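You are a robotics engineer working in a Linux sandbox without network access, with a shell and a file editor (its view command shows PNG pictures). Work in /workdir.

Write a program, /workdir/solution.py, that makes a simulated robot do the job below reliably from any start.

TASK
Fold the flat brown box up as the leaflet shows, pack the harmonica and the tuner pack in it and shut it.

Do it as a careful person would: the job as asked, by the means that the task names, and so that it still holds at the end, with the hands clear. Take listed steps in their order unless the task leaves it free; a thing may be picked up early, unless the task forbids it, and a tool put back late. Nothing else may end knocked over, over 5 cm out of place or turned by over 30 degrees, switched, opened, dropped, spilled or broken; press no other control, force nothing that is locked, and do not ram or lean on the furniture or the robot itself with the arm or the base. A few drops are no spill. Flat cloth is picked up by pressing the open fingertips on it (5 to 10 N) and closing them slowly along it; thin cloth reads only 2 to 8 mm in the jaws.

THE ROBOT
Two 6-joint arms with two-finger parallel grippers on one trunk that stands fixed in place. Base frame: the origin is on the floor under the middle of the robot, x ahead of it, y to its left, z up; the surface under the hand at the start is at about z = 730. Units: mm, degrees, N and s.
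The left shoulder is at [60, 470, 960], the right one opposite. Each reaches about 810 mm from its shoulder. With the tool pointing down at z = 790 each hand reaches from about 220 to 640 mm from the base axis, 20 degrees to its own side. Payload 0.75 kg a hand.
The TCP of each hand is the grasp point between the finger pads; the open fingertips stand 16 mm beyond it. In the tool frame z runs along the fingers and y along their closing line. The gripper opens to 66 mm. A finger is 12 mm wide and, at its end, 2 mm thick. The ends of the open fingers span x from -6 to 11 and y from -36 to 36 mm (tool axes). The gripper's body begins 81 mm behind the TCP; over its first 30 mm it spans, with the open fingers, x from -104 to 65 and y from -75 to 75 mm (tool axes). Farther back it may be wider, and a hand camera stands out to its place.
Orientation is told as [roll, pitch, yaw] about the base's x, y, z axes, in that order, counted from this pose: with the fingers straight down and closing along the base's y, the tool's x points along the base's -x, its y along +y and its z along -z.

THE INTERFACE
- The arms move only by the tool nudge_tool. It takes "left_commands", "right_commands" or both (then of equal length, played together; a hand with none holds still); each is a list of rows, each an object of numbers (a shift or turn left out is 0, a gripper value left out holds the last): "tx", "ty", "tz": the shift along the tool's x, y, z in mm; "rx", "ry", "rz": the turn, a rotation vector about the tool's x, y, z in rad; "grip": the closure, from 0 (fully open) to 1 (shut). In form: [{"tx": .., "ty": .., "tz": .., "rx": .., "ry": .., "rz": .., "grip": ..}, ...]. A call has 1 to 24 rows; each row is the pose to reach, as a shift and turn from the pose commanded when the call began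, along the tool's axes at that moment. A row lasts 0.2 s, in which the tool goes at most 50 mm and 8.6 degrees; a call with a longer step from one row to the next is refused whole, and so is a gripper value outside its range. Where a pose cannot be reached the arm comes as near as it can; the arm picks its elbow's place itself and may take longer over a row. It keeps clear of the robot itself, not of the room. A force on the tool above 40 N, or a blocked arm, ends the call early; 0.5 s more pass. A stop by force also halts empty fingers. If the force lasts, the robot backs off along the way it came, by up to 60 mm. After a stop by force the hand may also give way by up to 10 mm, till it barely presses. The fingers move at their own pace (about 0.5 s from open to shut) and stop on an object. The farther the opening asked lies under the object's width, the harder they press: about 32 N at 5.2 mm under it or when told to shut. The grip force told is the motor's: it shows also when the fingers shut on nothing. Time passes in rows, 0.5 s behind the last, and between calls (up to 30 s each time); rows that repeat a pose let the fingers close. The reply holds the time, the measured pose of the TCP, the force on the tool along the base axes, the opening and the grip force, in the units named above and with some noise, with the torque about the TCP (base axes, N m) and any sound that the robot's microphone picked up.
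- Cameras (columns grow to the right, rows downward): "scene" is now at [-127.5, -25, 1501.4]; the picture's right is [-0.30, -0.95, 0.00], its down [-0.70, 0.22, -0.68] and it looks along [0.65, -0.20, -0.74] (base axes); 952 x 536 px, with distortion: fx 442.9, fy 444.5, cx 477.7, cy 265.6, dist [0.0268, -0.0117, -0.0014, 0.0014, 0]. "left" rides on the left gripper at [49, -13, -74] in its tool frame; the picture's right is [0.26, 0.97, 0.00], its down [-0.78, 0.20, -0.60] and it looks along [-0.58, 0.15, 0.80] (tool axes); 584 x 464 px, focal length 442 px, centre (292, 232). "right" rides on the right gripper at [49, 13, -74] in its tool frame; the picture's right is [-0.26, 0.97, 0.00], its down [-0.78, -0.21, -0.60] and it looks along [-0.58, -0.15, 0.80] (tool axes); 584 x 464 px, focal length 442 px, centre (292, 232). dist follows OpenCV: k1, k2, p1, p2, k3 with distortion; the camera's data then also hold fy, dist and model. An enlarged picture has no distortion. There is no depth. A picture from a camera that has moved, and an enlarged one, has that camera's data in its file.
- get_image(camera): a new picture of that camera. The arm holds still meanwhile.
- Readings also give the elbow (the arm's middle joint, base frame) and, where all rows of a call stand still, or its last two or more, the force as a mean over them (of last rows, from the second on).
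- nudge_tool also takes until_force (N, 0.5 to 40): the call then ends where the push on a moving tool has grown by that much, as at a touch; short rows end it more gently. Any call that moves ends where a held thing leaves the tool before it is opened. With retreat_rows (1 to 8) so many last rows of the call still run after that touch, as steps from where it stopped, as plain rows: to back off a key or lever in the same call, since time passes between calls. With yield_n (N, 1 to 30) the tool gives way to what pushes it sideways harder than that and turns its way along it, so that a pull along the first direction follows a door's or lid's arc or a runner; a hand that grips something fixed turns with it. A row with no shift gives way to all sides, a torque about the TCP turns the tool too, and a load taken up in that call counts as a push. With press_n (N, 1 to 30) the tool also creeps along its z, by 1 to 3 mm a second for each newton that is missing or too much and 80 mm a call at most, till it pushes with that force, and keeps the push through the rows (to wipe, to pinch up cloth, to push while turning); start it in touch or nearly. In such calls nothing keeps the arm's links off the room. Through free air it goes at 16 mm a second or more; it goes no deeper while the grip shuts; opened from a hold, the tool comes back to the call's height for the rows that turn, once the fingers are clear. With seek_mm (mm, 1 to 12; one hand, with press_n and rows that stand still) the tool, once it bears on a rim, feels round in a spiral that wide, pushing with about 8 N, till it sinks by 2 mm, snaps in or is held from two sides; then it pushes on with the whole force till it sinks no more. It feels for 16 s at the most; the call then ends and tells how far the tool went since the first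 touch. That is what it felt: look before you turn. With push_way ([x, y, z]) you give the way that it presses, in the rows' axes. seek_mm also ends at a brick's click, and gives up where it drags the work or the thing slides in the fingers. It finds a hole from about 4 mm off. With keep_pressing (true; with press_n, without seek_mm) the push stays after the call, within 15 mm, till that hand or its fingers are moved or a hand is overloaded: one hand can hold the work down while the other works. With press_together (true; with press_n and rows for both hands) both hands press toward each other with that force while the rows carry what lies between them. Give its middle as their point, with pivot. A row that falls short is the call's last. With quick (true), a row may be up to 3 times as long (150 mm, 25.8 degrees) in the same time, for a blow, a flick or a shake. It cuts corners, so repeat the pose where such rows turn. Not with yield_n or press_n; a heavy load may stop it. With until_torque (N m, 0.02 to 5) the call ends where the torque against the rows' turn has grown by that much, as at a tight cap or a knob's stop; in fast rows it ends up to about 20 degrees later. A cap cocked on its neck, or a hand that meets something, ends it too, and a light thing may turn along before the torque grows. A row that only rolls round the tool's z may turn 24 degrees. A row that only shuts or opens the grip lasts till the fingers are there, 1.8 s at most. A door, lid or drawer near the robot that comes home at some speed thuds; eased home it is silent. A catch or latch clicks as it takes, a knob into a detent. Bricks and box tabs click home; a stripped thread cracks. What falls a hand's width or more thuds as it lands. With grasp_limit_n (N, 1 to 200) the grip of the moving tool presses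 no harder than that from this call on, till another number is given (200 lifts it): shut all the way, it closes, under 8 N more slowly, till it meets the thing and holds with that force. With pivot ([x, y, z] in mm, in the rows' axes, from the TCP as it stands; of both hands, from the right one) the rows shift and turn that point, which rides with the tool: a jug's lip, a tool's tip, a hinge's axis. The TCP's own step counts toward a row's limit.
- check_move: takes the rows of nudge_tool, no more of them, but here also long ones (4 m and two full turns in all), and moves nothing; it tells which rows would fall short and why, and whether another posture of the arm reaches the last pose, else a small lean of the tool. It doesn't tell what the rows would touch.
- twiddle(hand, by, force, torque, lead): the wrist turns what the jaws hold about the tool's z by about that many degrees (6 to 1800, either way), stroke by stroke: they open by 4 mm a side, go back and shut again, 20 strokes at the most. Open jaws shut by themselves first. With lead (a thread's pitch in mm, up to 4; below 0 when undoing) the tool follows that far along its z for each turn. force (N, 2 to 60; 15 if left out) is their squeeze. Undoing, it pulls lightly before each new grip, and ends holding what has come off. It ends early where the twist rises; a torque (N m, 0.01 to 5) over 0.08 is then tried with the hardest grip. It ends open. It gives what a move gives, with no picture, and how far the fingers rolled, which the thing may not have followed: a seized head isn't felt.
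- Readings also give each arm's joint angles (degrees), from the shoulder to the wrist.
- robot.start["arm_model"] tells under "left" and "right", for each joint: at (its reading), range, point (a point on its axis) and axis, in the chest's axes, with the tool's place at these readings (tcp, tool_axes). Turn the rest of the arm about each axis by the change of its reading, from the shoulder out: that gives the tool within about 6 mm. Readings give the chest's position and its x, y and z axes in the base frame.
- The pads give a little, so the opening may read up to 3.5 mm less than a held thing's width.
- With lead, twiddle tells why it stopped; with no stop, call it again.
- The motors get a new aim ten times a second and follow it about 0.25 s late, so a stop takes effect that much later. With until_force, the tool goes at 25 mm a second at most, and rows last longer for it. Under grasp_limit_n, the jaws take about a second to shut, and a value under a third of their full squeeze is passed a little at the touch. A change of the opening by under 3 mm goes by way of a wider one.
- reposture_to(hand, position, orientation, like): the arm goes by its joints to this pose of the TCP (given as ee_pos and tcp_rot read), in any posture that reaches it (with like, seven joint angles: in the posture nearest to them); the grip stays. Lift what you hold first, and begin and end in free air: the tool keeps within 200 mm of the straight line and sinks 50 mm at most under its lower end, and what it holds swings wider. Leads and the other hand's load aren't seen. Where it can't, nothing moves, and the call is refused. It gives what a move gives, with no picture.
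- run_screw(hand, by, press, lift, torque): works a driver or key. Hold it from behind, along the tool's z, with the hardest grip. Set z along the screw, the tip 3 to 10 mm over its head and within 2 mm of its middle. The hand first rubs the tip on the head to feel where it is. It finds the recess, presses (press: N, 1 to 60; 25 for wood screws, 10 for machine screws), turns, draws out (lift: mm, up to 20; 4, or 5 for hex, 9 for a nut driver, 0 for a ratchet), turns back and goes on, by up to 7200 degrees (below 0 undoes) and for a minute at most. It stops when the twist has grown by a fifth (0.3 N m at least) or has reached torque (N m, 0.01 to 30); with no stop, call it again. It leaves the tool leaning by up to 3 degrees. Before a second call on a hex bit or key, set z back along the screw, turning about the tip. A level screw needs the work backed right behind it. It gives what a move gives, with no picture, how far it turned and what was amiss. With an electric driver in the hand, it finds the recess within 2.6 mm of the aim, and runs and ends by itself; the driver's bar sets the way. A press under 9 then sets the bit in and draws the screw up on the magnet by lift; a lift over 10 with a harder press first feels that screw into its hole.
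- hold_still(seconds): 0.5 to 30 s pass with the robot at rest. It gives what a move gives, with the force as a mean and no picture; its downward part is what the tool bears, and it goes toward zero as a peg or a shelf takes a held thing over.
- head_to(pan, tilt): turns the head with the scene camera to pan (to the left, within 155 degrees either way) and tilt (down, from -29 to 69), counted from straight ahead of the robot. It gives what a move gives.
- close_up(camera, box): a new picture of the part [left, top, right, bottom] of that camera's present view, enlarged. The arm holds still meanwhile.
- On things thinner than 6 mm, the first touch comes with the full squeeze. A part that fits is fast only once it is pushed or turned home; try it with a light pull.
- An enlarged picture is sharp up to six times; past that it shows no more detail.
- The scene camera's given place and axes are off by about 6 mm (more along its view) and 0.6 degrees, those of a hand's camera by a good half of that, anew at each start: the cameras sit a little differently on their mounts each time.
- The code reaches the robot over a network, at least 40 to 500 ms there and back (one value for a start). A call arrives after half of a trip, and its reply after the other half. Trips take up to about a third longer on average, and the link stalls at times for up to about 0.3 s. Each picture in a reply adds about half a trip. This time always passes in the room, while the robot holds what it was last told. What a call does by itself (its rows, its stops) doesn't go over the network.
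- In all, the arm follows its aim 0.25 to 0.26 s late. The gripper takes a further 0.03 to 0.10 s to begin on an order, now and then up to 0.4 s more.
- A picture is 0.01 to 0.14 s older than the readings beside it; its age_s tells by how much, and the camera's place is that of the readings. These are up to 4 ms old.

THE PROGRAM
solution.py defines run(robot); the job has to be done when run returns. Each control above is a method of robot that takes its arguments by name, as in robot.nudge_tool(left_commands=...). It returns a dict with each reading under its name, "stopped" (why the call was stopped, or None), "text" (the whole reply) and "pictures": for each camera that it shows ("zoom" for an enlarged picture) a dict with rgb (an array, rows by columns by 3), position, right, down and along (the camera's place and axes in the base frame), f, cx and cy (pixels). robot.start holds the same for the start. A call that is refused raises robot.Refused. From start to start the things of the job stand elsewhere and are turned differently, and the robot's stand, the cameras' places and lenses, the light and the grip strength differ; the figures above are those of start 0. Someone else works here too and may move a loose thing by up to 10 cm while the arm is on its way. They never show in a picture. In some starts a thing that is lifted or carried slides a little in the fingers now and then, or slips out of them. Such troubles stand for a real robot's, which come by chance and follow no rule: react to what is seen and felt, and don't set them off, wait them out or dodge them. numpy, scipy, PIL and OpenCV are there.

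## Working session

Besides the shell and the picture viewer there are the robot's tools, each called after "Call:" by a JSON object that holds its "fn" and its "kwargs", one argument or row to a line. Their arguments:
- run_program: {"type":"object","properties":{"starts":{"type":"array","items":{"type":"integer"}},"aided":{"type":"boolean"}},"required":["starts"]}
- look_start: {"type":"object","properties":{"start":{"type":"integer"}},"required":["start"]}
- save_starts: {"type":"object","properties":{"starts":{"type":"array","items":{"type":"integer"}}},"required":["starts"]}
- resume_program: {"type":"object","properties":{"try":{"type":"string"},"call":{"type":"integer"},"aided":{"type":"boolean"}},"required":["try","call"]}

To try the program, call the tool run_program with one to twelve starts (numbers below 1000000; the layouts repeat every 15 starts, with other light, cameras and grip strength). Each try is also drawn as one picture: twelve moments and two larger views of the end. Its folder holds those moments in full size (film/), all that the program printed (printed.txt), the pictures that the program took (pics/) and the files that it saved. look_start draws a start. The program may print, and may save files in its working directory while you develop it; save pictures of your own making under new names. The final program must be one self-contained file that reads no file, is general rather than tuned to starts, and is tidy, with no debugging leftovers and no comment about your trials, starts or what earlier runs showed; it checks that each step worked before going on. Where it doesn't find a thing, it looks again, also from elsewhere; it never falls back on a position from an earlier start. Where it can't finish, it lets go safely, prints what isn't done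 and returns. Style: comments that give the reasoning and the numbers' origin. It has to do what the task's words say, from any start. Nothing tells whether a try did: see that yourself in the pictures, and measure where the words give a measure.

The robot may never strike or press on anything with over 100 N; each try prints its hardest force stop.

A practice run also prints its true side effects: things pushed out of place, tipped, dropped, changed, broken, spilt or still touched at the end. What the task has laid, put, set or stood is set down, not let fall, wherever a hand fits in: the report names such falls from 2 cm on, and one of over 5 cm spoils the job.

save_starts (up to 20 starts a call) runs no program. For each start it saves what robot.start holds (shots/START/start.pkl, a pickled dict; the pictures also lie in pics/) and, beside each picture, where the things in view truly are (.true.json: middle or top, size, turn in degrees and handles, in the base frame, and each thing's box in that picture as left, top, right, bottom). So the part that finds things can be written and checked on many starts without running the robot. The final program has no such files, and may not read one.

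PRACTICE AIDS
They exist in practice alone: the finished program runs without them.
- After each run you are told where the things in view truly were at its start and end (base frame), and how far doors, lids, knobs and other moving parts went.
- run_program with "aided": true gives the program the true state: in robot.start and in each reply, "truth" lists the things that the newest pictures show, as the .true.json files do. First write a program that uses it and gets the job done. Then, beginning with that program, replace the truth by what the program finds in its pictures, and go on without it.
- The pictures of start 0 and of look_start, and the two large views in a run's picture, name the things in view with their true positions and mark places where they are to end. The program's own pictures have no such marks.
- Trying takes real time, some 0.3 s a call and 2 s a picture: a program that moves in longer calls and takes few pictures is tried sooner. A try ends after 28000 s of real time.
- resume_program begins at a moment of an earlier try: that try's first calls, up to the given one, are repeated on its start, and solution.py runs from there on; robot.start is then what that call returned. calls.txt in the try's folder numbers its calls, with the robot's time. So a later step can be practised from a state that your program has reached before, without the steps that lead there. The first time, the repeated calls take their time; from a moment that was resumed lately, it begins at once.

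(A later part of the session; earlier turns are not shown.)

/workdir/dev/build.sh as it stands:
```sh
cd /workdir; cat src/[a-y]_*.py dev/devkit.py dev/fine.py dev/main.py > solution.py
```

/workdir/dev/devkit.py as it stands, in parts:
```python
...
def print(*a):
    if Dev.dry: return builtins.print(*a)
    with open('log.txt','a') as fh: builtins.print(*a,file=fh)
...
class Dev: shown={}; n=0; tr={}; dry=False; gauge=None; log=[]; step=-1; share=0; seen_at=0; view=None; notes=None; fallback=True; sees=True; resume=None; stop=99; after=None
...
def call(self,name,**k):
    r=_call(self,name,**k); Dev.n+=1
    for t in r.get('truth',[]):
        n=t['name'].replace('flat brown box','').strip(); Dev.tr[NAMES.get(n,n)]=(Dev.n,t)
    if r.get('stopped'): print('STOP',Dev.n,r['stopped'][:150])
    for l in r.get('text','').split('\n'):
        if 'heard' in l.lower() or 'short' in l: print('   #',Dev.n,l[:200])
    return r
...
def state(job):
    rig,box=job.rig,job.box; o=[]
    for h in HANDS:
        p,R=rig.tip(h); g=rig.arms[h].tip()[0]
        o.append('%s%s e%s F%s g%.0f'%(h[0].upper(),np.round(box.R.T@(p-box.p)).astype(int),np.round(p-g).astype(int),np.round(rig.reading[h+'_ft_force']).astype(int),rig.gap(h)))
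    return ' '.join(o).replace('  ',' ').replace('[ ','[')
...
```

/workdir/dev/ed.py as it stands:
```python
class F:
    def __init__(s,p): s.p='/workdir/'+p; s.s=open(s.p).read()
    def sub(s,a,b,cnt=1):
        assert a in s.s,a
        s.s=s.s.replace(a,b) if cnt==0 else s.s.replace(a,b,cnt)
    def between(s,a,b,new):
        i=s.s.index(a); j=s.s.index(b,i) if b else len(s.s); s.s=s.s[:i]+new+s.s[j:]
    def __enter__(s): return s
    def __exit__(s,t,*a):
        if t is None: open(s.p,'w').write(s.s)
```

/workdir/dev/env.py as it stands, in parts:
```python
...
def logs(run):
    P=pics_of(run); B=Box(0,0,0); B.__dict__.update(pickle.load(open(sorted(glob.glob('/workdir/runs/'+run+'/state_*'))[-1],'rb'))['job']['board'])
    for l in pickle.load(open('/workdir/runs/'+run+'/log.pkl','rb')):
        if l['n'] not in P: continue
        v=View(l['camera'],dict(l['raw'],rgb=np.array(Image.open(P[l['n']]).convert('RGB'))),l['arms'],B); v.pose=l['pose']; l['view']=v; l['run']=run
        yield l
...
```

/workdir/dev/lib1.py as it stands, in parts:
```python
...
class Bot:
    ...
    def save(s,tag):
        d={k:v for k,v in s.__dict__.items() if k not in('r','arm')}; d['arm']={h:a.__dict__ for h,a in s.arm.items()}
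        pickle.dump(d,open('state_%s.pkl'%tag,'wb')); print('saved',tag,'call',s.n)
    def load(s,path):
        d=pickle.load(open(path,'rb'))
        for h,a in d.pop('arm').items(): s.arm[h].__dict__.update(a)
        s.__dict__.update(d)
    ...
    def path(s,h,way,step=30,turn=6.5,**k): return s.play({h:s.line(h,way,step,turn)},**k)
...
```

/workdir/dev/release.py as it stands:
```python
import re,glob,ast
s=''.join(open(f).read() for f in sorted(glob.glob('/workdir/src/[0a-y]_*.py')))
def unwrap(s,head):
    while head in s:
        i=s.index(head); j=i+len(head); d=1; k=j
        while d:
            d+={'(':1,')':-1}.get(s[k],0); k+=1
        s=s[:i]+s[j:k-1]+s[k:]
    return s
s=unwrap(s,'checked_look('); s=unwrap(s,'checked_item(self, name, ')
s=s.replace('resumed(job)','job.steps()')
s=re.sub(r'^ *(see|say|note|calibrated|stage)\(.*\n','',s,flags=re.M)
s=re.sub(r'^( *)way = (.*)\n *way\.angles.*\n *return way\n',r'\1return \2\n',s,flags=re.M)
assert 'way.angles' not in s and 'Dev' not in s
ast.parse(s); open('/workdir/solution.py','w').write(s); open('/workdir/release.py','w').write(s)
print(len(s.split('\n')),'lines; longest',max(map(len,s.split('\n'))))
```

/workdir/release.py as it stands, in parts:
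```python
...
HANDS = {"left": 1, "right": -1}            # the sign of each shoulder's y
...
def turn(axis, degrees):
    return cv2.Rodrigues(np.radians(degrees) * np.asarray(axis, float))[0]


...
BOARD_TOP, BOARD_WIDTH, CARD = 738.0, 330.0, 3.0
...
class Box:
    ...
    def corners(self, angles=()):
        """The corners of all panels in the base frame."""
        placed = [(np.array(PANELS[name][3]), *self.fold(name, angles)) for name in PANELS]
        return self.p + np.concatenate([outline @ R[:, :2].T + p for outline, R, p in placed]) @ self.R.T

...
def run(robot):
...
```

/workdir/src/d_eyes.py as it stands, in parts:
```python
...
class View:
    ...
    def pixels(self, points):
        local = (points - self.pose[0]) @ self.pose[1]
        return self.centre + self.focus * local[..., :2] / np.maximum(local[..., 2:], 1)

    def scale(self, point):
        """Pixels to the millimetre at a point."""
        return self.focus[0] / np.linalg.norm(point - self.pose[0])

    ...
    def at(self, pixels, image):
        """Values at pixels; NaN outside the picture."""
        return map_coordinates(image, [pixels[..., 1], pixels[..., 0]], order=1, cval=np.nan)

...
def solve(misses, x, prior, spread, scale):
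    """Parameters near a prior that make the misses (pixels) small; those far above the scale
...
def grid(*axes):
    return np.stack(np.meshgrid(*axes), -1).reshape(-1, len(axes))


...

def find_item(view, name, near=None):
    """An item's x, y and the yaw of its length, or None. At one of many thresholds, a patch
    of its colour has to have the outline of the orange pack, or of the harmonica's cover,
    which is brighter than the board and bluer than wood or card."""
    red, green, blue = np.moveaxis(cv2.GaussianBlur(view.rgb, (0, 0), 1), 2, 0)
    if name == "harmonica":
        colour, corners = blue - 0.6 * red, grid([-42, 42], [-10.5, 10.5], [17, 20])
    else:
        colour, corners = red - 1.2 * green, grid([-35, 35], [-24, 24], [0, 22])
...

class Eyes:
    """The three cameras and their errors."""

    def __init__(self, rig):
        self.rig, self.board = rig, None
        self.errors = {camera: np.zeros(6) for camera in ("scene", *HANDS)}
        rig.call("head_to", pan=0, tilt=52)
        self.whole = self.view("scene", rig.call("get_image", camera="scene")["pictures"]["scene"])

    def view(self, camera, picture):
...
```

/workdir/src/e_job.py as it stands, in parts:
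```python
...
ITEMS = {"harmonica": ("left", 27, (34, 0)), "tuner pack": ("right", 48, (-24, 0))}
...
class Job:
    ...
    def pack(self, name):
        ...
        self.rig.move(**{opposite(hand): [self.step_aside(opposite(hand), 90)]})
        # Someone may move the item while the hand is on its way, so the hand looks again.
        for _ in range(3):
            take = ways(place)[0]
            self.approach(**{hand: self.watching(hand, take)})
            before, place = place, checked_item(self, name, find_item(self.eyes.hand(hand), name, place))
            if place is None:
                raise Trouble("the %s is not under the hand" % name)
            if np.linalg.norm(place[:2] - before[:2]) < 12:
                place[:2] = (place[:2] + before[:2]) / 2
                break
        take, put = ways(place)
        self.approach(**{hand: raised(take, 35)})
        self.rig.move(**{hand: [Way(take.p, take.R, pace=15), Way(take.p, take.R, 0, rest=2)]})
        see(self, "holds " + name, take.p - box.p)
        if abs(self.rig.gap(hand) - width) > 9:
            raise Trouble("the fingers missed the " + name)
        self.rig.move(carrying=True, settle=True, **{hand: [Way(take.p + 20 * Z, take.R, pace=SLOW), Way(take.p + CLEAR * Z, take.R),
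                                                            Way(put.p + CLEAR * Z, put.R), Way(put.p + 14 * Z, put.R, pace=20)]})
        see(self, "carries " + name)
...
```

View /workdir/pics/m.png

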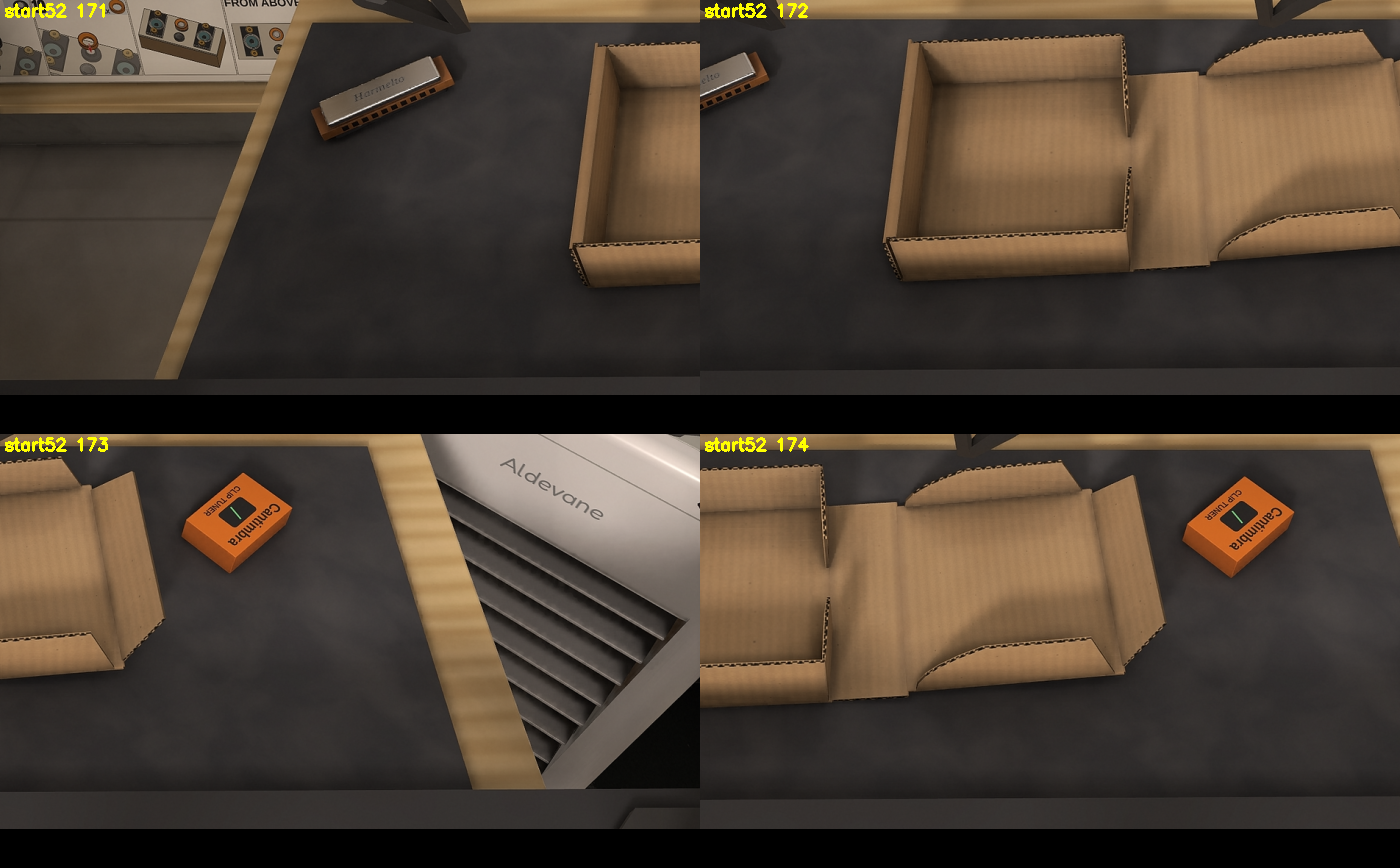

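```bash
cd /workdir; ls dev; cat > dev/it.py <<'EOF'
exec(open('/workdir/dev/env.py').read())
import multiprocessing as mp
N=[None]
def note(v,f): N[0]=f
def say(*a): pass
def one(run):
    out=[]
    try: L=[l for l in logs(run) if l['kind']=='item']
    except Exception as e: return out
    for l in L:
        v=l['view']; name=l['name']
        if run[4:] in('start52','start67') and l['n']>178 and run[:3]=='070': continue
        T=l['truth'].get(name); true=None
        if T: true=np.r_[T['centre'][:2],T['yaw']]+l['gauge']
        t=time.time(); p=find_item(v,name,None if v.camera=='scene' or true is None else true+[2,2,0]); t=time.time()-t
        e=None if p is None else np.array([999]) if true is None else np.r_[p[:2]-true[:2],(p[2]-true[2]+90)%180-90]
        vis=False
        if true is not None:
            c=np.r_[true[:2],738]+grid([-50,50],[-14,14],[0,20])@turn(Z,true[2]).T; uv=v.pixels(c); vis=bool(((uv>0)&(uv<np.array(v.card.shape[::-1]))).all())
        good=[f[0] for f in N[0] if true is not None and np.linalg.norm(np.array(f[1:3])-true[:2])<12]; bad=[f[0] for f in N[0] if true is None or np.linalg.norm(np.array(f[1:3])-true[:2])>=12]
        out.append((run,l['n'],name,v.camera,vis,e,min(good,default=9),min(bad,default=9),t))
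    return out
runs=sorted(os.path.basename(r) for r in glob.glob('/workdir/runs/0[5-9]*') if os.path.exists(r+'/log.pkl'))
R=[o for r in mp.Pool().map(one,runs,1) for o in r]
for name in ITEMS:
    for cam in('scene','hand'):
        S=[o for o in R if o[2]==name and (o[3]=='scene')==(cam=='scene')]; V=[o for o in S if o[4]]
        E=np.array([o[5] for o in V if o[5] is not None and len(o[5])==3])
        print(name,cam,len(S),'visible',len(V),'found',len(E),'rms',np.sqrt((E**2).mean(0)),'max',np.abs(E).max(0),'good worst',np.sort([o[6] for o in V])[-5:],'bad best',np.sort([o[7] for o in S])[:5],'t %.1f'%max(o[8] for o in S))
for o in R:
    if (o[4] and o[5] is None) or (o[5] is not None and np.abs(o[5]).max()>6) or o[7]<2.2: print(o[:6],np.round(o[6:8],1))
EOF
nproc; time python3 dev/it.py
```

```text
ba0.py
brief.py
build.sh
cal.py
col.py
crop.py
devkit.py
dry.py
dryall.sh
drymain.py
drysum.py
e1.py
e2.py
e3.py
e4.py
e5.py
ed.py
env.py
fine.py
fing.py
fing2.py
fitcal.py
fitmodel.py
head.py
kin.py
last.py
lib0.py
lib1.py
main.py
main_keep.py
mc.py
mont.py
release.py
s1.py
s2.py
s3.py
setup0.py
show.sh
t1.py
t2.py
t3.py
u.py
val.py
vis.py
vw.py
2
harmonica scene 79 visible 65 found 55 rms [2.07 1.57 0.6 ] max [5.61 3.4  1.89] good worst [2.13 2.14 2.23 2.53 2.61] bad best [1.34 1.76 2.   2.28 2.41] t 0.1
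harmonica hand 29 visible 29 found 27 rms [2.51 1.71 0.58] max [5.86 4.72 0.99] good worst [0.75 0.84 1.29 2.19 2.48] bad best [1.92 2.15 2.18 2.72 2.76] t 0.1
tuner pack scene 58 visible 56 found 54 rms [2.81 1.14 0.41] max [6.35 2.78 1.  ] good worst [1.09 1.17 1.37 9.   9.  ] bad best [3.61 3.63 3.71 3.77 3.78] t 0.1
tuner pack hand 28 visible 28 found 27 rms [3.3  1.8  0.33] max [7.01 4.13 0.86] good worst [0.75 0.86 0.98 1.03 9.  ] bad best [3.02 3.18 3.29 3.31 3.36] t 0.0
('052_start22', 189, 'tuner pack', 'right', True, None) [9.  5.4]
('052_start23', 156, 'harmonica', 'scene', True, array([-2.19, -2.8 ,  0.63])) [0.2 1.3]
('065_start30', 339, 'harmonica', 'scene', True, None) [2.5 3.7]
('065_start30', 343, 'harmonica', 'scene', True, None) [2.6 3.7]
('065_start30', 348, 'harmonica', 'scene', True, None) [2.  3.7]
('065_start30', 352, 'harmonica', 'scene', True, None) [1.8 3.7]
('065_start35', 192, 'tuner pack', 'scene', True, None) [ 9.  26.5]
('065_start35', 195, 'tuner pack', 'scene', True, None) [ 9.  26.4]
('067_start38', 178, 'harmonica', 'scene', True, array([0.22, 0.04, 0.39])) [0.1 2. ]
('067_start43', 174, 'harmonica', 'scene', True, array([-5.61, -2.45, -1.16])) [0.7 1.8]
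('068_start49', 184, 'tuner pack', 'scene', True, array([-6.35,  2.66,  0.19])) [ 0.6 18.4]
('068_start49', 187, 'tuner pack', 'right', True, array([-7.01,  3.25,  0.22])) [0.5 3.4]
('068_start51', 176, 'harmonica', 'left', True, None) [2.2 2.1]
('068_start51', 185, 'harmonica', 'left', True, None) [2.5 2.2]
('070_start45', 178, 'harmonica', 'left', True, array([-2.05, -1.7 , -0.47])) [0.5 1.9]
('070_start52', 171, 'harmonica', 'scene', True, None) [2.1 3.6]
('070_start52', 175, 'harmonica', 'scene', True, None) [2.2 3.6]
('070_start52', 177, 'harmonica', 'scene', True, None) [2.1 3.6]
('070_start67', 171, 'harmonica', 'scene', True, None) [1.9 3.6]
('070_start67', 175, 'harmonica', 'scene', True, None) [1.9 3.6]
('070_start67', 177, 'harmonica', 'scene', True, None) [1.9 3.6]
real	0m19.068s
user	0m30.762s
sys	0m2.950s
```

```bash
cd /workdir; cat > /tmp/h.py <<'EOF'
exec(open('/workdir/dev/env.py').read())
ims=[];names=[]
for run,n in (('065_start30',339),('070_start52',171),('068_start51',176),('052_start23',156),('067_start43',174),('070_start45',178)):
    l=[l for l in logs(run) if l['n']==n and l['kind']=='item'][0]; v=l['view']; T=l['truth']['harmonica']
    c=v.pixels(np.array(T['centre'])+np.r_[l['gauge'][:2],0]); r=70*v.scale(np.array(T['centre']))
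    im=cv2.getRectSubPix(v.rgb,(int(2*r),int(2*r)),tuple(map(float,c))); R,G,B=np.moveaxis(cv2.GaussianBlur(im,(0,0),1),2,0)
    row=[im]+[np.dstack([np.clip(x,0,255)]*3) for x in ((B-.6*R)*5,(B-.3*R)*2.2,(R-B)*3)]
    ims.append(np.vstack([cv2.resize(x,(250,250)) for x in row]))
Image.fromarray(np.hstack(ims).astype(np.uint8)).save('/workdir/pics/m.png')
EOF
python3 /tmp/h.py
```

```text
(no output)
```

View /workdir/pics/m.png

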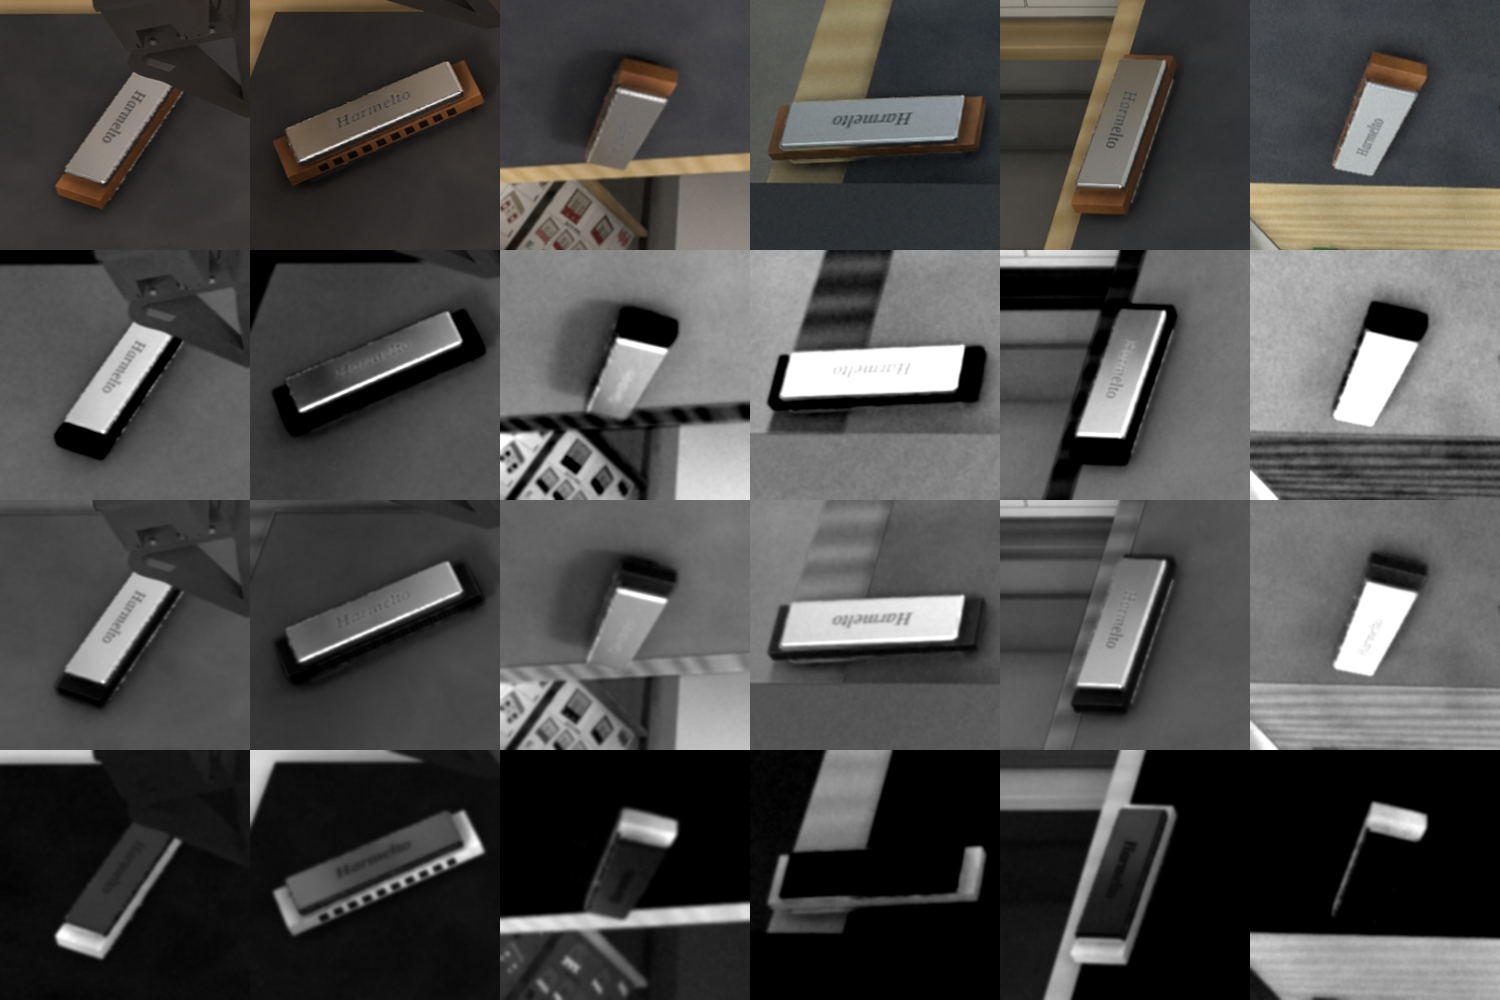

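```bash
cd /workdir; cat > /tmp/p.py <<'EOF'
exec(open('/workdir/dev/ed.py').read())
with F('src/d_eyes.py') as f:
    f.between('def find_item(','class Eyes:','''def patches(colour, least, most):
    """Outlines of the patches, within the picture, that stand out at one of many thresholds;
    their area is at least and their length at most so many pixels."""
    for threshold in 14 * 1.2 ** np.arange(13):
        mask = cv2.morphologyEx((colour > threshold).astype(np.uint8), cv2.MORPH_OPEN, np.ones((3, 3)))
        for patch in cv2.findContours(mask, cv2.RETR_LIST, cv2.CHAIN_APPROX_SIMPLE)[0]:
            if (cv2.contourArea(patch) > least and max(cv2.minAreaRect(patch)[1]) < most
                    and patch.min() > 0 and (patch < np.array(mask.shape[::-1]) - 1).all()):
                yield patch


def fit_item(view, patch, corners):
    """The x, y and yaw at which a body with these corners has a patch's outline, after the
    mean miss in mm; None if the patch is too small or large, or far from the board."""
    middle, sides, _ = cv2.minAreaRect(patch)
    ray = view.pose[1] @ np.r_[(middle - view.centre) / view.focus, 1]
    guess = view.pose[0] + ray * (BOARD_TOP + corners[:, 2].mean() - view.pose[0][2]) / ray[2]
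    directions = np.array([turn(Z, a)[:2, 0] for a in range(0, 360, 12)]).T
    scale, extent = view.scale(guess), (patch[:, 0] @ directions).max(0)
    if (ray[2] > 0 or cv2.contourArea(patch) < 500 * scale ** 2 or max(sides) > 170 * scale
            or abs((guess - view.board.p) @ view.board.R[:, 0]) > BOARD_WIDTH / 2 + 70):
        return None

    def misses(x):
        return ((view.pixels([x[0], x[1], BOARD_TOP] + corners @ turn(Z, x[2]).T) @ directions).max(0) - extent) / scale

    x = min((np.r_[guess[:2], yaw] for yaw in range(0, 180, 15)), key=lambda x: np.abs(misses(x)).mean())
    x = solve(misses, x, x, np.array([50, 50, 500]), 4)
    return (np.abs(misses(x)).mean(), *x)


def find_item(view, name, near=None):
    """An item's x, y and the yaw of its length, or None. A patch of its colour has to have
    its outline. The harmonica's cover mirrors the room, so it is sought in several ways: as
    bluer than wood and card, as brighter than the board, and together with its comb. The
    comb's wood, redder than card or table, has to show at one end."""
    red, green, blue = np.moveaxis(cv2.GaussianBlur(view.rgb, (0, 0), 1), 2, 0)
    cover, comb = grid([-42, 42], [-10.5, 10.5], [17, 20]), grid([-50, 50], [-13.5, 13.5], [4, 16])
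    looks = {"harmonica": [(blue - 0.6 * red, cover), (blue - 0.2 * red, cover), (red, np.r_[cover, comb])],
             "tuner pack": [(red - 1.2 * green, grid([-35, 35], [-24, 24], [0, 22]))]}[name]

    def plausible(x, y, yaw):
        ends = view.pixels([x, y, BOARD_TOP] + grid([-49, -46, 46, 49], [-5, 5], [14]) @ turn(Z, yaw).T)
        return ((near is None or np.hypot(x - near[0], y - near[1]) < 130)
                and (name != "harmonica" or (view.at(ends, red) > 1.52 * view.at(ends, green)).sum() >= 2))

    fits = [fit_item(view, patch, corners) for colour, corners in looks for patch in patches(colour, 200, 600)]
    fits = [found for found in fits if found and plausible(*found[1:])]
    note(view, fits)
    return np.array(min(fits)[1:]) if fits and min(fits)[0] < 2.6 else None


''')
EOF
python3 /tmp/p.py; python3 - <<'EOF'
import json,glob
for f in glob.glob('/workdir/shots/7/pics/*scene*.true.json'):
    d=json.load(open(f)); d=d if isinstance(d,list) else d.get('things',d)
    print([t['size'] for t in d if t['name'] in('harmonica','tuner pack')])
EOF
python3 dev/it.py
```

```text
[[102.0, 27.0, 20.0], [70.0, 48.0, 22.0]]
harmonica scene 79 visible 65 found 53 rms [2.85 1.61 0.67] max [7.54 3.15 1.82] good worst [9. 9. 9. 9. 9.] bad best [3.31 3.49 3.49 3.53 4.12] t 0.4
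harmonica hand 29 visible 29 found 16 rms [2.92 1.53 3.64] max [ 6.04  2.96 10.19] good worst [9. 9. 9. 9. 9.] bad best [1.85 2.98 3.24 3.24 3.39] t 0.3
tuner pack scene 58 visible 56 found 54 rms [2.81 1.14 0.41] max [6.35 2.78 1.  ] good worst [1.09 1.17 1.37 9.   9.  ] bad best [3.58 3.64 3.64 3.65 3.73] t 0.1
tuner pack hand 28 visible 28 found 27 rms [3.3  1.8  0.33] max [7.01 4.13 0.86] good worst [0.75 0.86 0.98 1.03 9.  ] bad best [2.3  3.06 3.2  3.22 3.24] t 0.0
('052_start22', 174, 'harmonica', 'scene', True, None) [9 9]
('052_start22', 177, 'harmonica', 'left', True, None) [9 9]
('052_start22', 184, 'harmonica', 'scene', True, None) [9 9]
('052_start22', 189, 'tuner pack', 'right', True, None) [9.  5.4]
('052_start23', 156, 'harmonica', 'scene', True, None) [9 9]
('052_start23', 159, 'harmonica', 'left', True, None) [9 9]
('052_start23', 166, 'harmonica', 'scene', True, None) [9 9]
('065_start30', 339, 'harmonica', 'scene', True, array([-7.49,  0.37,  1.03])) [2.3 9. ]
('065_start30', 343, 'harmonica', 'scene', True, array([-7.54,  0.29,  0.87])) [2.4 9. ]
('065_start30', 348, 'harmonica', 'scene', True, array([-6.89,  0.09,  0.45])) [1.8 9. ]
('065_start30', 352, 'harmonica', 'scene', True, array([-6.57, -0.11,  0.35])) [1.5 9. ]
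('065_start31', 172, 'harmonica', 'left', True, array([-0.33, -2.96, -1.35])) [0.7 1.9]
('065_start32', 202, 'harmonica', 'scene', True, None) [9 9]
('065_start32', 205, 'harmonica', 'left', True, None) [9 9]
('065_start32', 212, 'harmonica', 'scene', True, None) [9 9]
('065_start35', 171, 'harmonica', 'left', True, None) [9 9]
('065_start35', 192, 'tuner pack', 'scene', True, None) [ 9.  26.7]
('065_start35', 195, 'tuner pack', 'scene', True, None) [ 9.  26.7]
('067_start38', 171, 'harmonica', 'left', True, None) [9 9]
('067_start39', 172, 'harmonica', 'left', True, None) [9 9]
('067_start39', 180, 'harmonica', 'scene', True, None) [9 9]
('068_start44', 175, 'harmonica', 'left', True, None) [9 9]
('068_start49', 175, 'harmonica', 'left', True, None) [9 9]
('068_start49', 184, 'tuner pack', 'scene', True, array([-6.35,  2.66,  0.19])) [ 0.6 25.2]
('068_start49', 187, 'tuner pack', 'right', True, array([-7.01,  3.25,  0.22])) [0.5 3.2]
('068_start51', 176, 'harmonica', 'left', True, array([-6.04, -0.16, 10.19])) [1.8 3.4]
('068_start51', 185, 'harmonica', 'left', True, None) [3.  3.2]
('068_start51', 194, 'harmonica', 'left', True, array([-5.49,  0.51, 10.08])) [2.1 3.2]
('070_start45', 178, 'harmonica', 'left', True, None) [9 9]
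('070_start45', 185, 'harmonica', 'scene', True, None) [9 9]
('070_start46', 189, 'harmonica', 'left', True, None) [9 9]
('070_start47', 172, 'harmonica', 'scene', True, None) [9.  4.1]
('070_start47', 175, 'harmonica', 'left', True, None) [9 9]
('070_start47', 182, 'harmonica', 'scene', True, None) [9 9]
('070_start48', 182, 'harmonica', 'scene', True, None) [9 9]
('070_start53', 172, 'harmonica', 'scene', True, None) [9 9]
('070_start53', 175, 'harmonica', 'left', True, None) [9 9]
```

```bash
cd /workdir; cp src/d_eyes.py /tmp/d_keep.py; python3 - <<'EOF'
exec(open('/workdir/dev/ed.py').read())
with F('src/d_eyes.py') as f:
    f.sub("grid([-50, 50], [-13.5","grid([-51, 51], [-13.5")
    f.sub('''    fits = [found for found in fits if found and plausible(*found[1:])]
''','''    fits = [found for found in fits if found and plausible(*found[1:])]
    fits = [f+tuple(np.sort(np.nan_to_num(view.at(e,red)/view.at(e,c)))[-2] for c in (green,blue)) for f in fits for e in [view.pixels([f[1], f[2], BOARD_TOP] + grid([-50, -47, 47, 50], [-5, 5], [13]) @ turn(Z, f[3]).T)]]
''')
    f.sub("> 1.52 *","> 0 *"); f.sub("min(fits)[1:]","min(fits)[1:4]")
EOF
sed -e 's/min(bad,default=9),t))/min(bad,default=9),t,[f for f in N[0] if f[0]==min(good,default=0)],[f for f in N[0] if f[0]==min(bad,default=0)]))/' dev/it.py > /tmp/it2.py; cat >> /tmp/it2.py <<'EOF'
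H=[o for o in R if o[2]=='harmonica']
G=np.array([o[9][0][4:] for o in H if o[9]]); print('good r/g',np.sort(G[:,0])[:12],'r/b',np.sort(G[:,1])[:12])
for o in H:
    if o[10] and o[10][0][0]<2.8: print(o[0],o[1],o[3],np.array(o[10][0]))
EOF
python3 /tmp/it2.py | cut -c1-200; cp /tmp/d_keep.py src/d_eyes.py
```

```text
harmonica scene 79 visible 65 found 65 rms [4.54 1.73 1.47] max [22.82  3.65  8.77] good worst [0.82 1.52 1.79 2.33 2.38] bad best [1.08 1.75 1.87 1.91 1.92] t 0.6
harmonica hand 29 visible 29 found 29 rms [3.37 5.8  3.03] max [ 9.68 30.29 10.19] good worst [0.64 0.72 1.79 2.14 3.04] bad best [1.77 1.92 1.92 1.92 2.15] t 0.3
tuner pack scene 58 visible 56 found 54 rms [2.81 1.14 0.41] max [6.35 2.78 1.  ] good worst [1.09 1.17 1.37 9.   9.  ] bad best [3.58 3.64 3.64 3.65 3.73] t 0.1
tuner pack hand 28 visible 28 found 27 rms [3.3  1.8  0.33] max [7.01 4.13 0.86] good worst [0.75 0.86 0.98 1.03 9.  ] bad best [2.3  3.06 3.2  3.22 3.24] t 0.1
('052_start22', 189, 'tuner pack', 'right', True, None) [9.  5.4]
('052_start23', 166, 'harmonica', 'scene', True, array([0.87, 0.08, 0.23])) [0.1 1.9]
('065_start30', 339, 'harmonica', 'scene', True, array([-22.82,  -3.65,  -8.77])) [2.3 1.9]
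('065_start30', 340, 'harmonica', 'scene', False, array([  56.36, -260.79,  -73.47])) [9. 2.]
('065_start30', 342, 'harmonica', 'scene', False, array([-193.79, -476.25,  -71.12])) [9.  2.3]
('065_start30', 343, 'harmonica', 'scene', True, array([-21.61,  -3.2 ,  -6.07])) [2.4 1.9]
('065_start30', 348, 'harmonica', 'scene', True, array([-6.89,  0.09,  0.45])) [1.8 2. ]
('065_start30', 352, 'harmonica', 'scene', True, array([-6.57, -0.11,  0.35])) [1.5 2.1]
('065_start30', 357, 'harmonica', 'scene', True, array([-4.93, -0.76, -0.16])) [0.8 2.1]
('065_start31', 169, 'harmonica', 'scene', True, array([-0.24, -2.99,  0.06])) [0.6 2.1]
('065_start31', 172, 'harmonica', 'left', True, array([-0.33, -2.96, -1.35])) [0.7 1.8]
('065_start33', 220, 'harmonica', 'left', True, array([ 3.06, -0.21,  0.48])) [0.3 2.2]
('065_start34', 319, 'harmonica', 'scene', True, array([ 4.49, -0.9 ,  0.6 ])) [0.3 2.1]
('065_start35', 192, 'tuner pack', 'scene', True, None) [ 9.  26.7]
('065_start35', 195, 'tuner pack', 'scene', True, None) [ 9.  26.7]
('067_start38', 178, 'harmonica', 'scene', True, array([0.23, 0.05, 0.4 ])) [0.1 2. ]
('067_start43', 174, 'harmonica', 'scene', True, array([-5.61, -2.44, -1.15])) [0.7 1.8]
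('068_start49', 172, 'harmonica', 'scene', True, array([ 5.31, -0.21,  0.83])) [0.3 2.1]
('068_start49', 175, 'harmonica', 'left', True, array([6.08, 0.98, 0.33])) [0.4 2.8]
('068_start49', 184, 'tuner pack', 'scene', True, array([-6.35,  2.66,  0.19])) [ 0.6 25.2]
('068_start49', 187, 'tuner pack', 'right', True, array([-7.01,  3.25,  0.22])) [0.5 3.2]
('068_start51', 173, 'harmonica', 'scene', True, array([ 0.27, -2.13,  0.08])) [0.4 1.9]
('068_start51', 176, 'harmonica', 'left', True, array([-6.04, -0.16, 10.19])) [1.8 2.1]
('068_start51', 182, 'harmonica', 'scene', True, array([ 0.26, -2.31,  0.21])) [0.4 2. ]
('068_start51', 185, 'harmonica', 'left', True, array([ -9.68, -30.29,  -7.12])) [3.  2.2]
('068_start51', 194, 'harmonica', 'left', True, array([-5.49,  0.51, 10.08])) [2.1 2.5]
('070_start45', 178, 'harmonica', 'left', True, array([-1.89, -1.79, -0.19])) [0.5 1.9]
('070_start46', 189, 'harmonica', 'left', True, array([-1.32, -1.57, -0.91])) [0.6 1.9]
('070_start50', 184, 'harmonica', 'scene', True, array([-2.04, -2.06,  1.12])) [0.3 1.1]
('070_start50', 187, 'harmonica', 'left', True, array([ 2.92, -0.25, -0.41])) [0.5 1.9]
('070_start52', 178, 'harmonica', 'scene', False, array([-190.72, -402.56,  -41.21])) [9.  2.4]
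('070_start67', 172, 'harmonica', 'scene', False, array([-201.38, -379.72,  -30.51])) [9.  2.4]
good r/g [1.31 1.35 1.41 1.41 1.41 1.44 1.44 1.46 1.47 1.47 1.47 1.47] r/b [1.8  1.91 2.05 2.14 2.14 2.16 2.18 2.2  2.2  2.22 2.23 2.26]
052_start22 174 scene [  2.43 419.19 512.11  89.84   1.15   1.6 ]
052_start22 177 left [  2.68 443.39 398.47 128.94   0.96   0.94]
052_start23 166 scene [   1.91  475.76 -109.96   96.24    1.17    1.53]
052_start24 175 left [  2.4  436.41 425.43   9.32   0.99   0.9 ]
052_start24 183 scene [  2.74 439.28 111.07  78.01   1.31   1.83]
065_start30 339 scene [  1.95 493.09 220.07 150.71   1.31   1.51]
065_start30 340 scene [  1.98 572.26 -37.07  86.01   1.06   1.07]
065_start30 342 scene [   2.3   322.12 -252.53   88.37    1.34    1.97]
065_start30 343 scene [  1.92 494.29 220.52 153.41   1.09   1.12]
065_start30 348 scene [  2.02 494.44 219.81 152.21   1.09   1.14]
065_start30 351 scene [   2.7   322.15 -251.42   88.21    1.34    1.99]
065_start30 352 scene [  2.11 494.65 219.61 151.99   1.1    1.15]
065_start30 357 scene [  2.12 572.91 389.56  18.6    1.24   1.74]
065_start31 169 scene [  2.15 574.4  209.76  55.57   1.07   1.13]
065_start31 172 left [  1.77 461.73 269.95  36.91   1.07   1.19]
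065_start32 202 scene [  2.52 434.3  519.26  79.63   0.87   0.82]
065_start32 212 scene [  2.46 504.7  114.12  89.01   1.05   1.22]
065_start33 217 scene [  2.36 551.   236.19  58.27   1.06   1.12]
065_start33 220 left [  2.19 391.28 303.46 168.09   1.06   1.13]
065_start34 319 scene [  2.07 543.72 270.59  60.94   1.08   1.13]
067_start38 178 scene [   2.    479.12 -112.46   95.74    1.25    1.6 ]
067_start39 169 scene [  2.56 491.9  512.99  81.87   1.18   1.73]
067_start39 172 left [  2.21 427.66 420.96  31.04   1.09   1.24]
067_start41 182 left [  2.6  285.39 268.6  148.36   1.     0.98]
067_start43 174 scene [  1.75 506.08 422.72  88.23   1.18   1.76]
067_start43 177 left [  2.4  450.31 353.02 170.71   1.01   1.04]
068_start40 175 left [  2.6  434.93 360.64 174.52   1.04   1.09]
068_start44 175 left [  2.28 419.76 362.7   23.75   1.06   1.15]
068_start49 172 scene [  2.13 578.28 333.02  81.36   1.02   1.04]
068_start51 173 scene [  1.87 482.83 410.54  90.92   1.03   1.07]
068_start51 176 left [  2.15 405.01 199.82  48.     1.07   1.15]
068_start51 182 scene [  2.01 482.63 411.05  91.35   1.03   1.09]
068_start51 185 left [  2.18 404.94 198.97  47.96   1.06   1.14]
068_start51 191 scene [  2.49 482.02 410.13  91.36   1.03   1.08]
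068_start51 194 left [  2.5  405.6  197.4   47.53   1.06   1.13]
070_start45 178 left [  1.92 491.88 226.14 153.79   1.11   1.23]
070_start45 185 scene [  2.46 516.22 -53.27  89.13   1.15   1.51]
070_start46 186 scene [  2.35 425.69 428.17 100.41   1.08   1.18]
070_start46 189 left [  1.92 462.87 273.18  35.62   1.02   1.06]
070_start47 175 left [  2.52 311.81 338.65 141.36   0.96   0.95]
070_start48 172 scene [  2.72 493.11 413.56  80.11   1.19   1.78]
070_start48 175 left [  2.23 388.41 297.57 154.48   0.99   1.  ]
070_start50 184 scene [  1.08 427.48 491.5   89.57   1.26   1.98]
070_start50 187 left [  1.92 274.49 280.63  72.17   1.49   2.81]
070_start52 174 scene [   2.68  432.48 -189.07   -1.45    1.31    1.9 ]
070_start52 178 scene [  2.38 259.44 -23.83  79.25   1.1    1.14]
070_start67 172 scene [  2.39 247.59   1.97  90.06   1.06   1.09]
070_start67 173 scene [   2.76  363.05 -536.66   30.76    1.1     1.23]
```

```bash
cd /workdir; python3 - <<'EOF'
exec(open('/workdir/dev/ed.py').read())
with F('src/d_eyes.py') as f:
    f.sub("grid([-50, 50], [-13.5","grid([-51, 51], [-13.5")
    f.sub('''The
    comb's wood, redder than card or table, has to show at one end."""''','''The
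    comb's wood, much redder than the cover, has to show at one end."""''')
    f.between("    def plausible(","class Eyes:",'''    def redness(place, xs, z):
        uv = view.pixels([*place[:2], BOARD_TOP] + grid(xs, [-5, 5], [z]) @ turn(Z, place[2]).T)
        return np.sort(np.nan_to_num(view.at(uv, red) / (view.at(uv, blue) + 1)))

    def plausible(miss, *place):
        """A poorer outline will do at the very place where the item is expected."""
        away = 50 if near is None else np.linalg.norm(place[:2] - near[:2])
        return (away < 130 and miss < (3.2 if away < 10 else 1.6) and (
            name != "harmonica" or redness(place, [-50, -47, 47, 50], 13)[-2] > 1.4 * redness(place, [-25, 0, 25], 20)[3]))

    fits = [fit_item(view, patch, corners) for colour, corners in looks for patch in patches(colour, 200, 600)]
    fits = [found for found in fits if found and plausible(*found)]
    note(view, fits)
    return np.array(min(fits)[1:]) if fits else None


''')
with F('src/e_job.py') as f:
    f.sub('''            if np.linalg.norm(place[:2] - before[:2]) < 12:
                place[:2] = (place[:2] + before[:2]) / 2
                break
''','''            change = np.r_[place[:2] - before[:2], (place[2] - before[2] + 90) % 180 - 90]
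            if np.linalg.norm(change[:2]) < 10 and abs(change[2]) < 12:
                place = before + change / 2
                break
''')
EOF
python3 dev/it.py | cut -c1-200;  sed -i 's/> 1.4 \* redness/> 1.6 * redness/' src/d_eyes.py; python3 dev/it.py | head -2; sed -i 's/> 1.6 \* redness/> 1.4 * redness/' src/d_eyes.py
```

```text
harmonica scene 79 visible 65 found 62 rms [2.21 1.66 0.64] max [6.57 3.15 1.82] good worst [0.82 1.52 9.   9.   9.  ] bad best [9 9 9 9 9] t 0.5
harmonica hand 29 visible 29 found 29 rms [2.9  1.66 2.75] max [ 6.08  4.69 10.19] good worst [0.64 0.72 1.79 2.14 3.04] bad best [9 9 9 9 9] t 0.3
tuner pack scene 58 visible 56 found 54 rms [2.81 1.14 0.41] max [6.35 2.78 1.  ] good worst [1.09 1.17 1.37 9.   9.  ] bad best [9 9 9 9 9] t 0.1
tuner pack hand 28 visible 28 found 27 rms [3.3  1.8  0.33] max [7.01 4.13 0.86] good worst [0.75 0.86 0.98 1.03 9.  ] bad best [9 9 9 9 9] t 0.0
('052_start22', 189, 'tuner pack', 'right', True, None) [9 9]
('065_start30', 339, 'harmonica', 'scene', True, None) [9 9]
('065_start30', 343, 'harmonica', 'scene', True, None) [9 9]
('065_start30', 348, 'harmonica', 'scene', True, None) [9 9]
('065_start30', 352, 'harmonica', 'scene', True, array([-6.57, -0.11,  0.35])) [1.5 9. ]
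('065_start35', 192, 'tuner pack', 'scene', True, None) [9 9]
('065_start35', 195, 'tuner pack', 'scene', True, None) [9 9]
('068_start49', 175, 'harmonica', 'left', True, array([6.08, 0.98, 0.33])) [0.4 9. ]
('068_start49', 184, 'tuner pack', 'scene', True, array([-6.35,  2.66,  0.19])) [0.6 9. ]
('068_start49', 187, 'tuner pack', 'right', True, array([-7.01,  3.25,  0.22])) [0.5 9. ]
('068_start51', 176, 'harmonica', 'left', True, array([-6.04, -0.16, 10.19])) [1.8 9. ]
('068_start51', 194, 'harmonica', 'left', True, array([-5.49,  0.51, 10.08])) [2.1 9. ]
harmonica scene 79 visible 65 found 62 rms [2.21 1.66 0.64] max [6.57 3.15 1.82] good worst [0.82 1.52 9.   9.   9.  ] bad best [9 9 9 9 9] t 0.5
harmonica hand 29 visible 29 found 29 rms [2.9  1.66 2.75] max [ 6.08  4.69 10.19] good worst [0.64 0.72 1.79 2.14 3.04] bad best [9 9 9 9 9] t 0.3
```

```bash
cd /workdir; cat > src/0_head.py <<'EOF'
"""Fold a roll-end mailer box from its flat blank, pack a harmonica and a tuner pack, shut it.

The steps follow the leaflet: sides up, front ears in, front wall rolled over them till its tabs
click, back ears in, back wall up, the lid's wings and flap bent, things in, lid down.

Three facts shape the program:
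- The arms are soft and read a few degrees wrong. So they are first calibrated against the flat
  blank with all three cameras, and each order leads the pose by what the joints will yield.
- Folded card springs back, to about 0.6 of the angle it was bent to. So each crease is bent
  well past where it has to rest, while the other hand holds the light box down.
- Hand poses come from a model of the box with all its creases. After each step that model is
  fitted to the edges in a new picture; a step whose crease does not rest right is done again.

Units are mm, degrees and N. "Near" and "far" are as seen from the robot; the box's front is to
its left.
"""
EOF
python3 - <<'EOF'
exec(open('/workdir/dev/ed.py').read())
with F('src/e_job.py') as f:
    f.sub("abs(change[2]) < 12","abs(change[2]) < 15")
with F('dev/devkit.py') as f:
    f.sub("    if r.get('stopped'): print(","    for h in HANDS:\n        if np.linalg.norm(r.get(h+'_ft_force',0))>34 and name!='close_up': print('   force',Dev.n,h,np.round(r[h+'_ft_force']))\n    if r.get('stopped'): print(")
EOF
python3 dev/release.py; awk 'length>120{print FILENAME":"FNR": "$0}' src/[a-f]_*.py | grep -v -E "say\(|see\(" | cut -c1-175
```

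```text
1703 lines; longest 137
src/d_eyes.py:142:         panel, middle, extent, out, crease = (a[mine] for a in (self.PANEL, self.MIDDLE, self.EXTENT, self.OUT, self.CREASE))
src/d_eyes.py:219:     pieces, steps = [a[::2] for a in Outline(box, view, flutes=False, whole=True).pieces(box)], np.arange(-shift, shift + 1, 8.0)
src/d_eyes.py:338:             name != "harmonica" or redness(place, [-50, -47, 47, 50], 13)[-2] > 1.4 * redness(place, [-25, 0, 25], 20)[3]))
src/d_eyes.py:418:                         tries = grid(shifts / 2, shifts / 2, [0]) if on_hand else grid(shifts, shifts, np.radians([-5, -2.5, 0, 2.5, 5]))
src/d_eyes.py:421:                     matches.append((view, on_hand, pieces, normal, *view.find(uv, along, normal, np.zeros(len(uv), bool), reach)))
src/e_job.py:189:         choices = [turn(Y, -out) @ leaning(hand, lean, closing) for out in (0, -4, -8, 6, 12, 18, 24, 30) for lean in leans]
src/e_job.py:279:             return max(-6, *(min(max(strain("left", Way(way.p + there, way.R)) for way in self.hooks("left", side, R, side == s))
src/e_job.py:371:             return self.hook(hand, -s, R, 5, {("side", s): angle}, tilt=(T, (np.eye(3) - T) @ [s * 86.5, 0, CARD / 2]), **how)
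src/e_job.py:451:         self.rig.move(**{hand: [swept(R, a, push=np.interp(a, (-25, 20), (0, 1.5)), pace=14) for a in np.linspace(-25, 100, 8)]
src/e_job.py:460:         self.rig.move(**{hand: [pinched(R, a, pace=16) for a in (140, 120, 100)] + [pinched(R, 86, 6), free, raised(free, 55)]})
src/e_job.py:480:         R = easiest(holder, [turn(Y, box.angles[side] - 90 + inward) @ leaning(holder, lean, -X) for lean in (18, 10, 2, 26, 34)],
src/e_job.py:485:         spade = easiest(hand, [spatula(hand, 42, yaw) for yaw in (0, 10, 20)], lambda R: [box.way([-20, end * 30, 55], R)])
src/e_job.py:510:         self.rig.move(left=[self.on_inner(spade, -20, 175, 1, a, 4, 3, push=2.5, pace=16) for a in (20, 34, 48, 62, 76, 90)]
src/e_job.py:521:         out = easiest("left", range(0, 26, 5), lambda out: [self.box.way([-42, 70, 14], turn(Y, -out) @ spatula("left", -6))])
src/e_job.py:538:             return self.astride("inner", (-42, y), self.front_axes(lean), -1, {"front": front, "top": top, "inner": total - top},
src/e_job.py:539:                                 "front", clear, push=push, off=off, pace=pace, along=np.interp(total, (90, 120), (0, -4)))
src/e_job.py:614:         self.rig.move(right=[rolled(rest, 0, rest=2)] + [rolled(a, lead=8, force=pull) for a in np.linspace(rest + 7, 112, 8)])
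src/e_job.py:732:         self.rig.move(carrying=True, settle=True, **{hand: [Way(take.p + 20 * Z, take.R, pace=SLOW), Way(take.p + CLEAR * Z, take.R),
src/e_job.py:733:                                                             Way(put.p + CLEAR * Z, put.R), Way(put.p + 14 * Z, put.R, pace=20)]})
src/e_job.py:754:         out = easiest("left", range(0, 26, 5), lambda out: [self.box.way([-10, 55, 60], turn(Y, -out) @ leaning("left", 24))])
src/e_job.py:819:         self.rig.move(left=[on_flap(a, 110, 6, along=-1) for a in lids], right=[on_lid(a + 2, push=4, along=-1) for a in lids])
src/e_job.py:823:         self.rig.move(left=[on_flap(77.5, 100, 4), on_flap(78, 88, off=4, pace=5), self.pusher(95, 95, 30), self.pusher(50, 95, 24)],
src/e_job.py:835:         self.rig.move(left=[self.pusher(50, 60, 24, pace=7, force=-4 * Z, rest=1)], right=[self.on_lid(84, push=3)] * ajar)
src/e_job.py:870:             yield "fold the %s front ear in" % called[s], partial(self.fold_front_ear, s), rests(("front ear", s), 80, 110)
```

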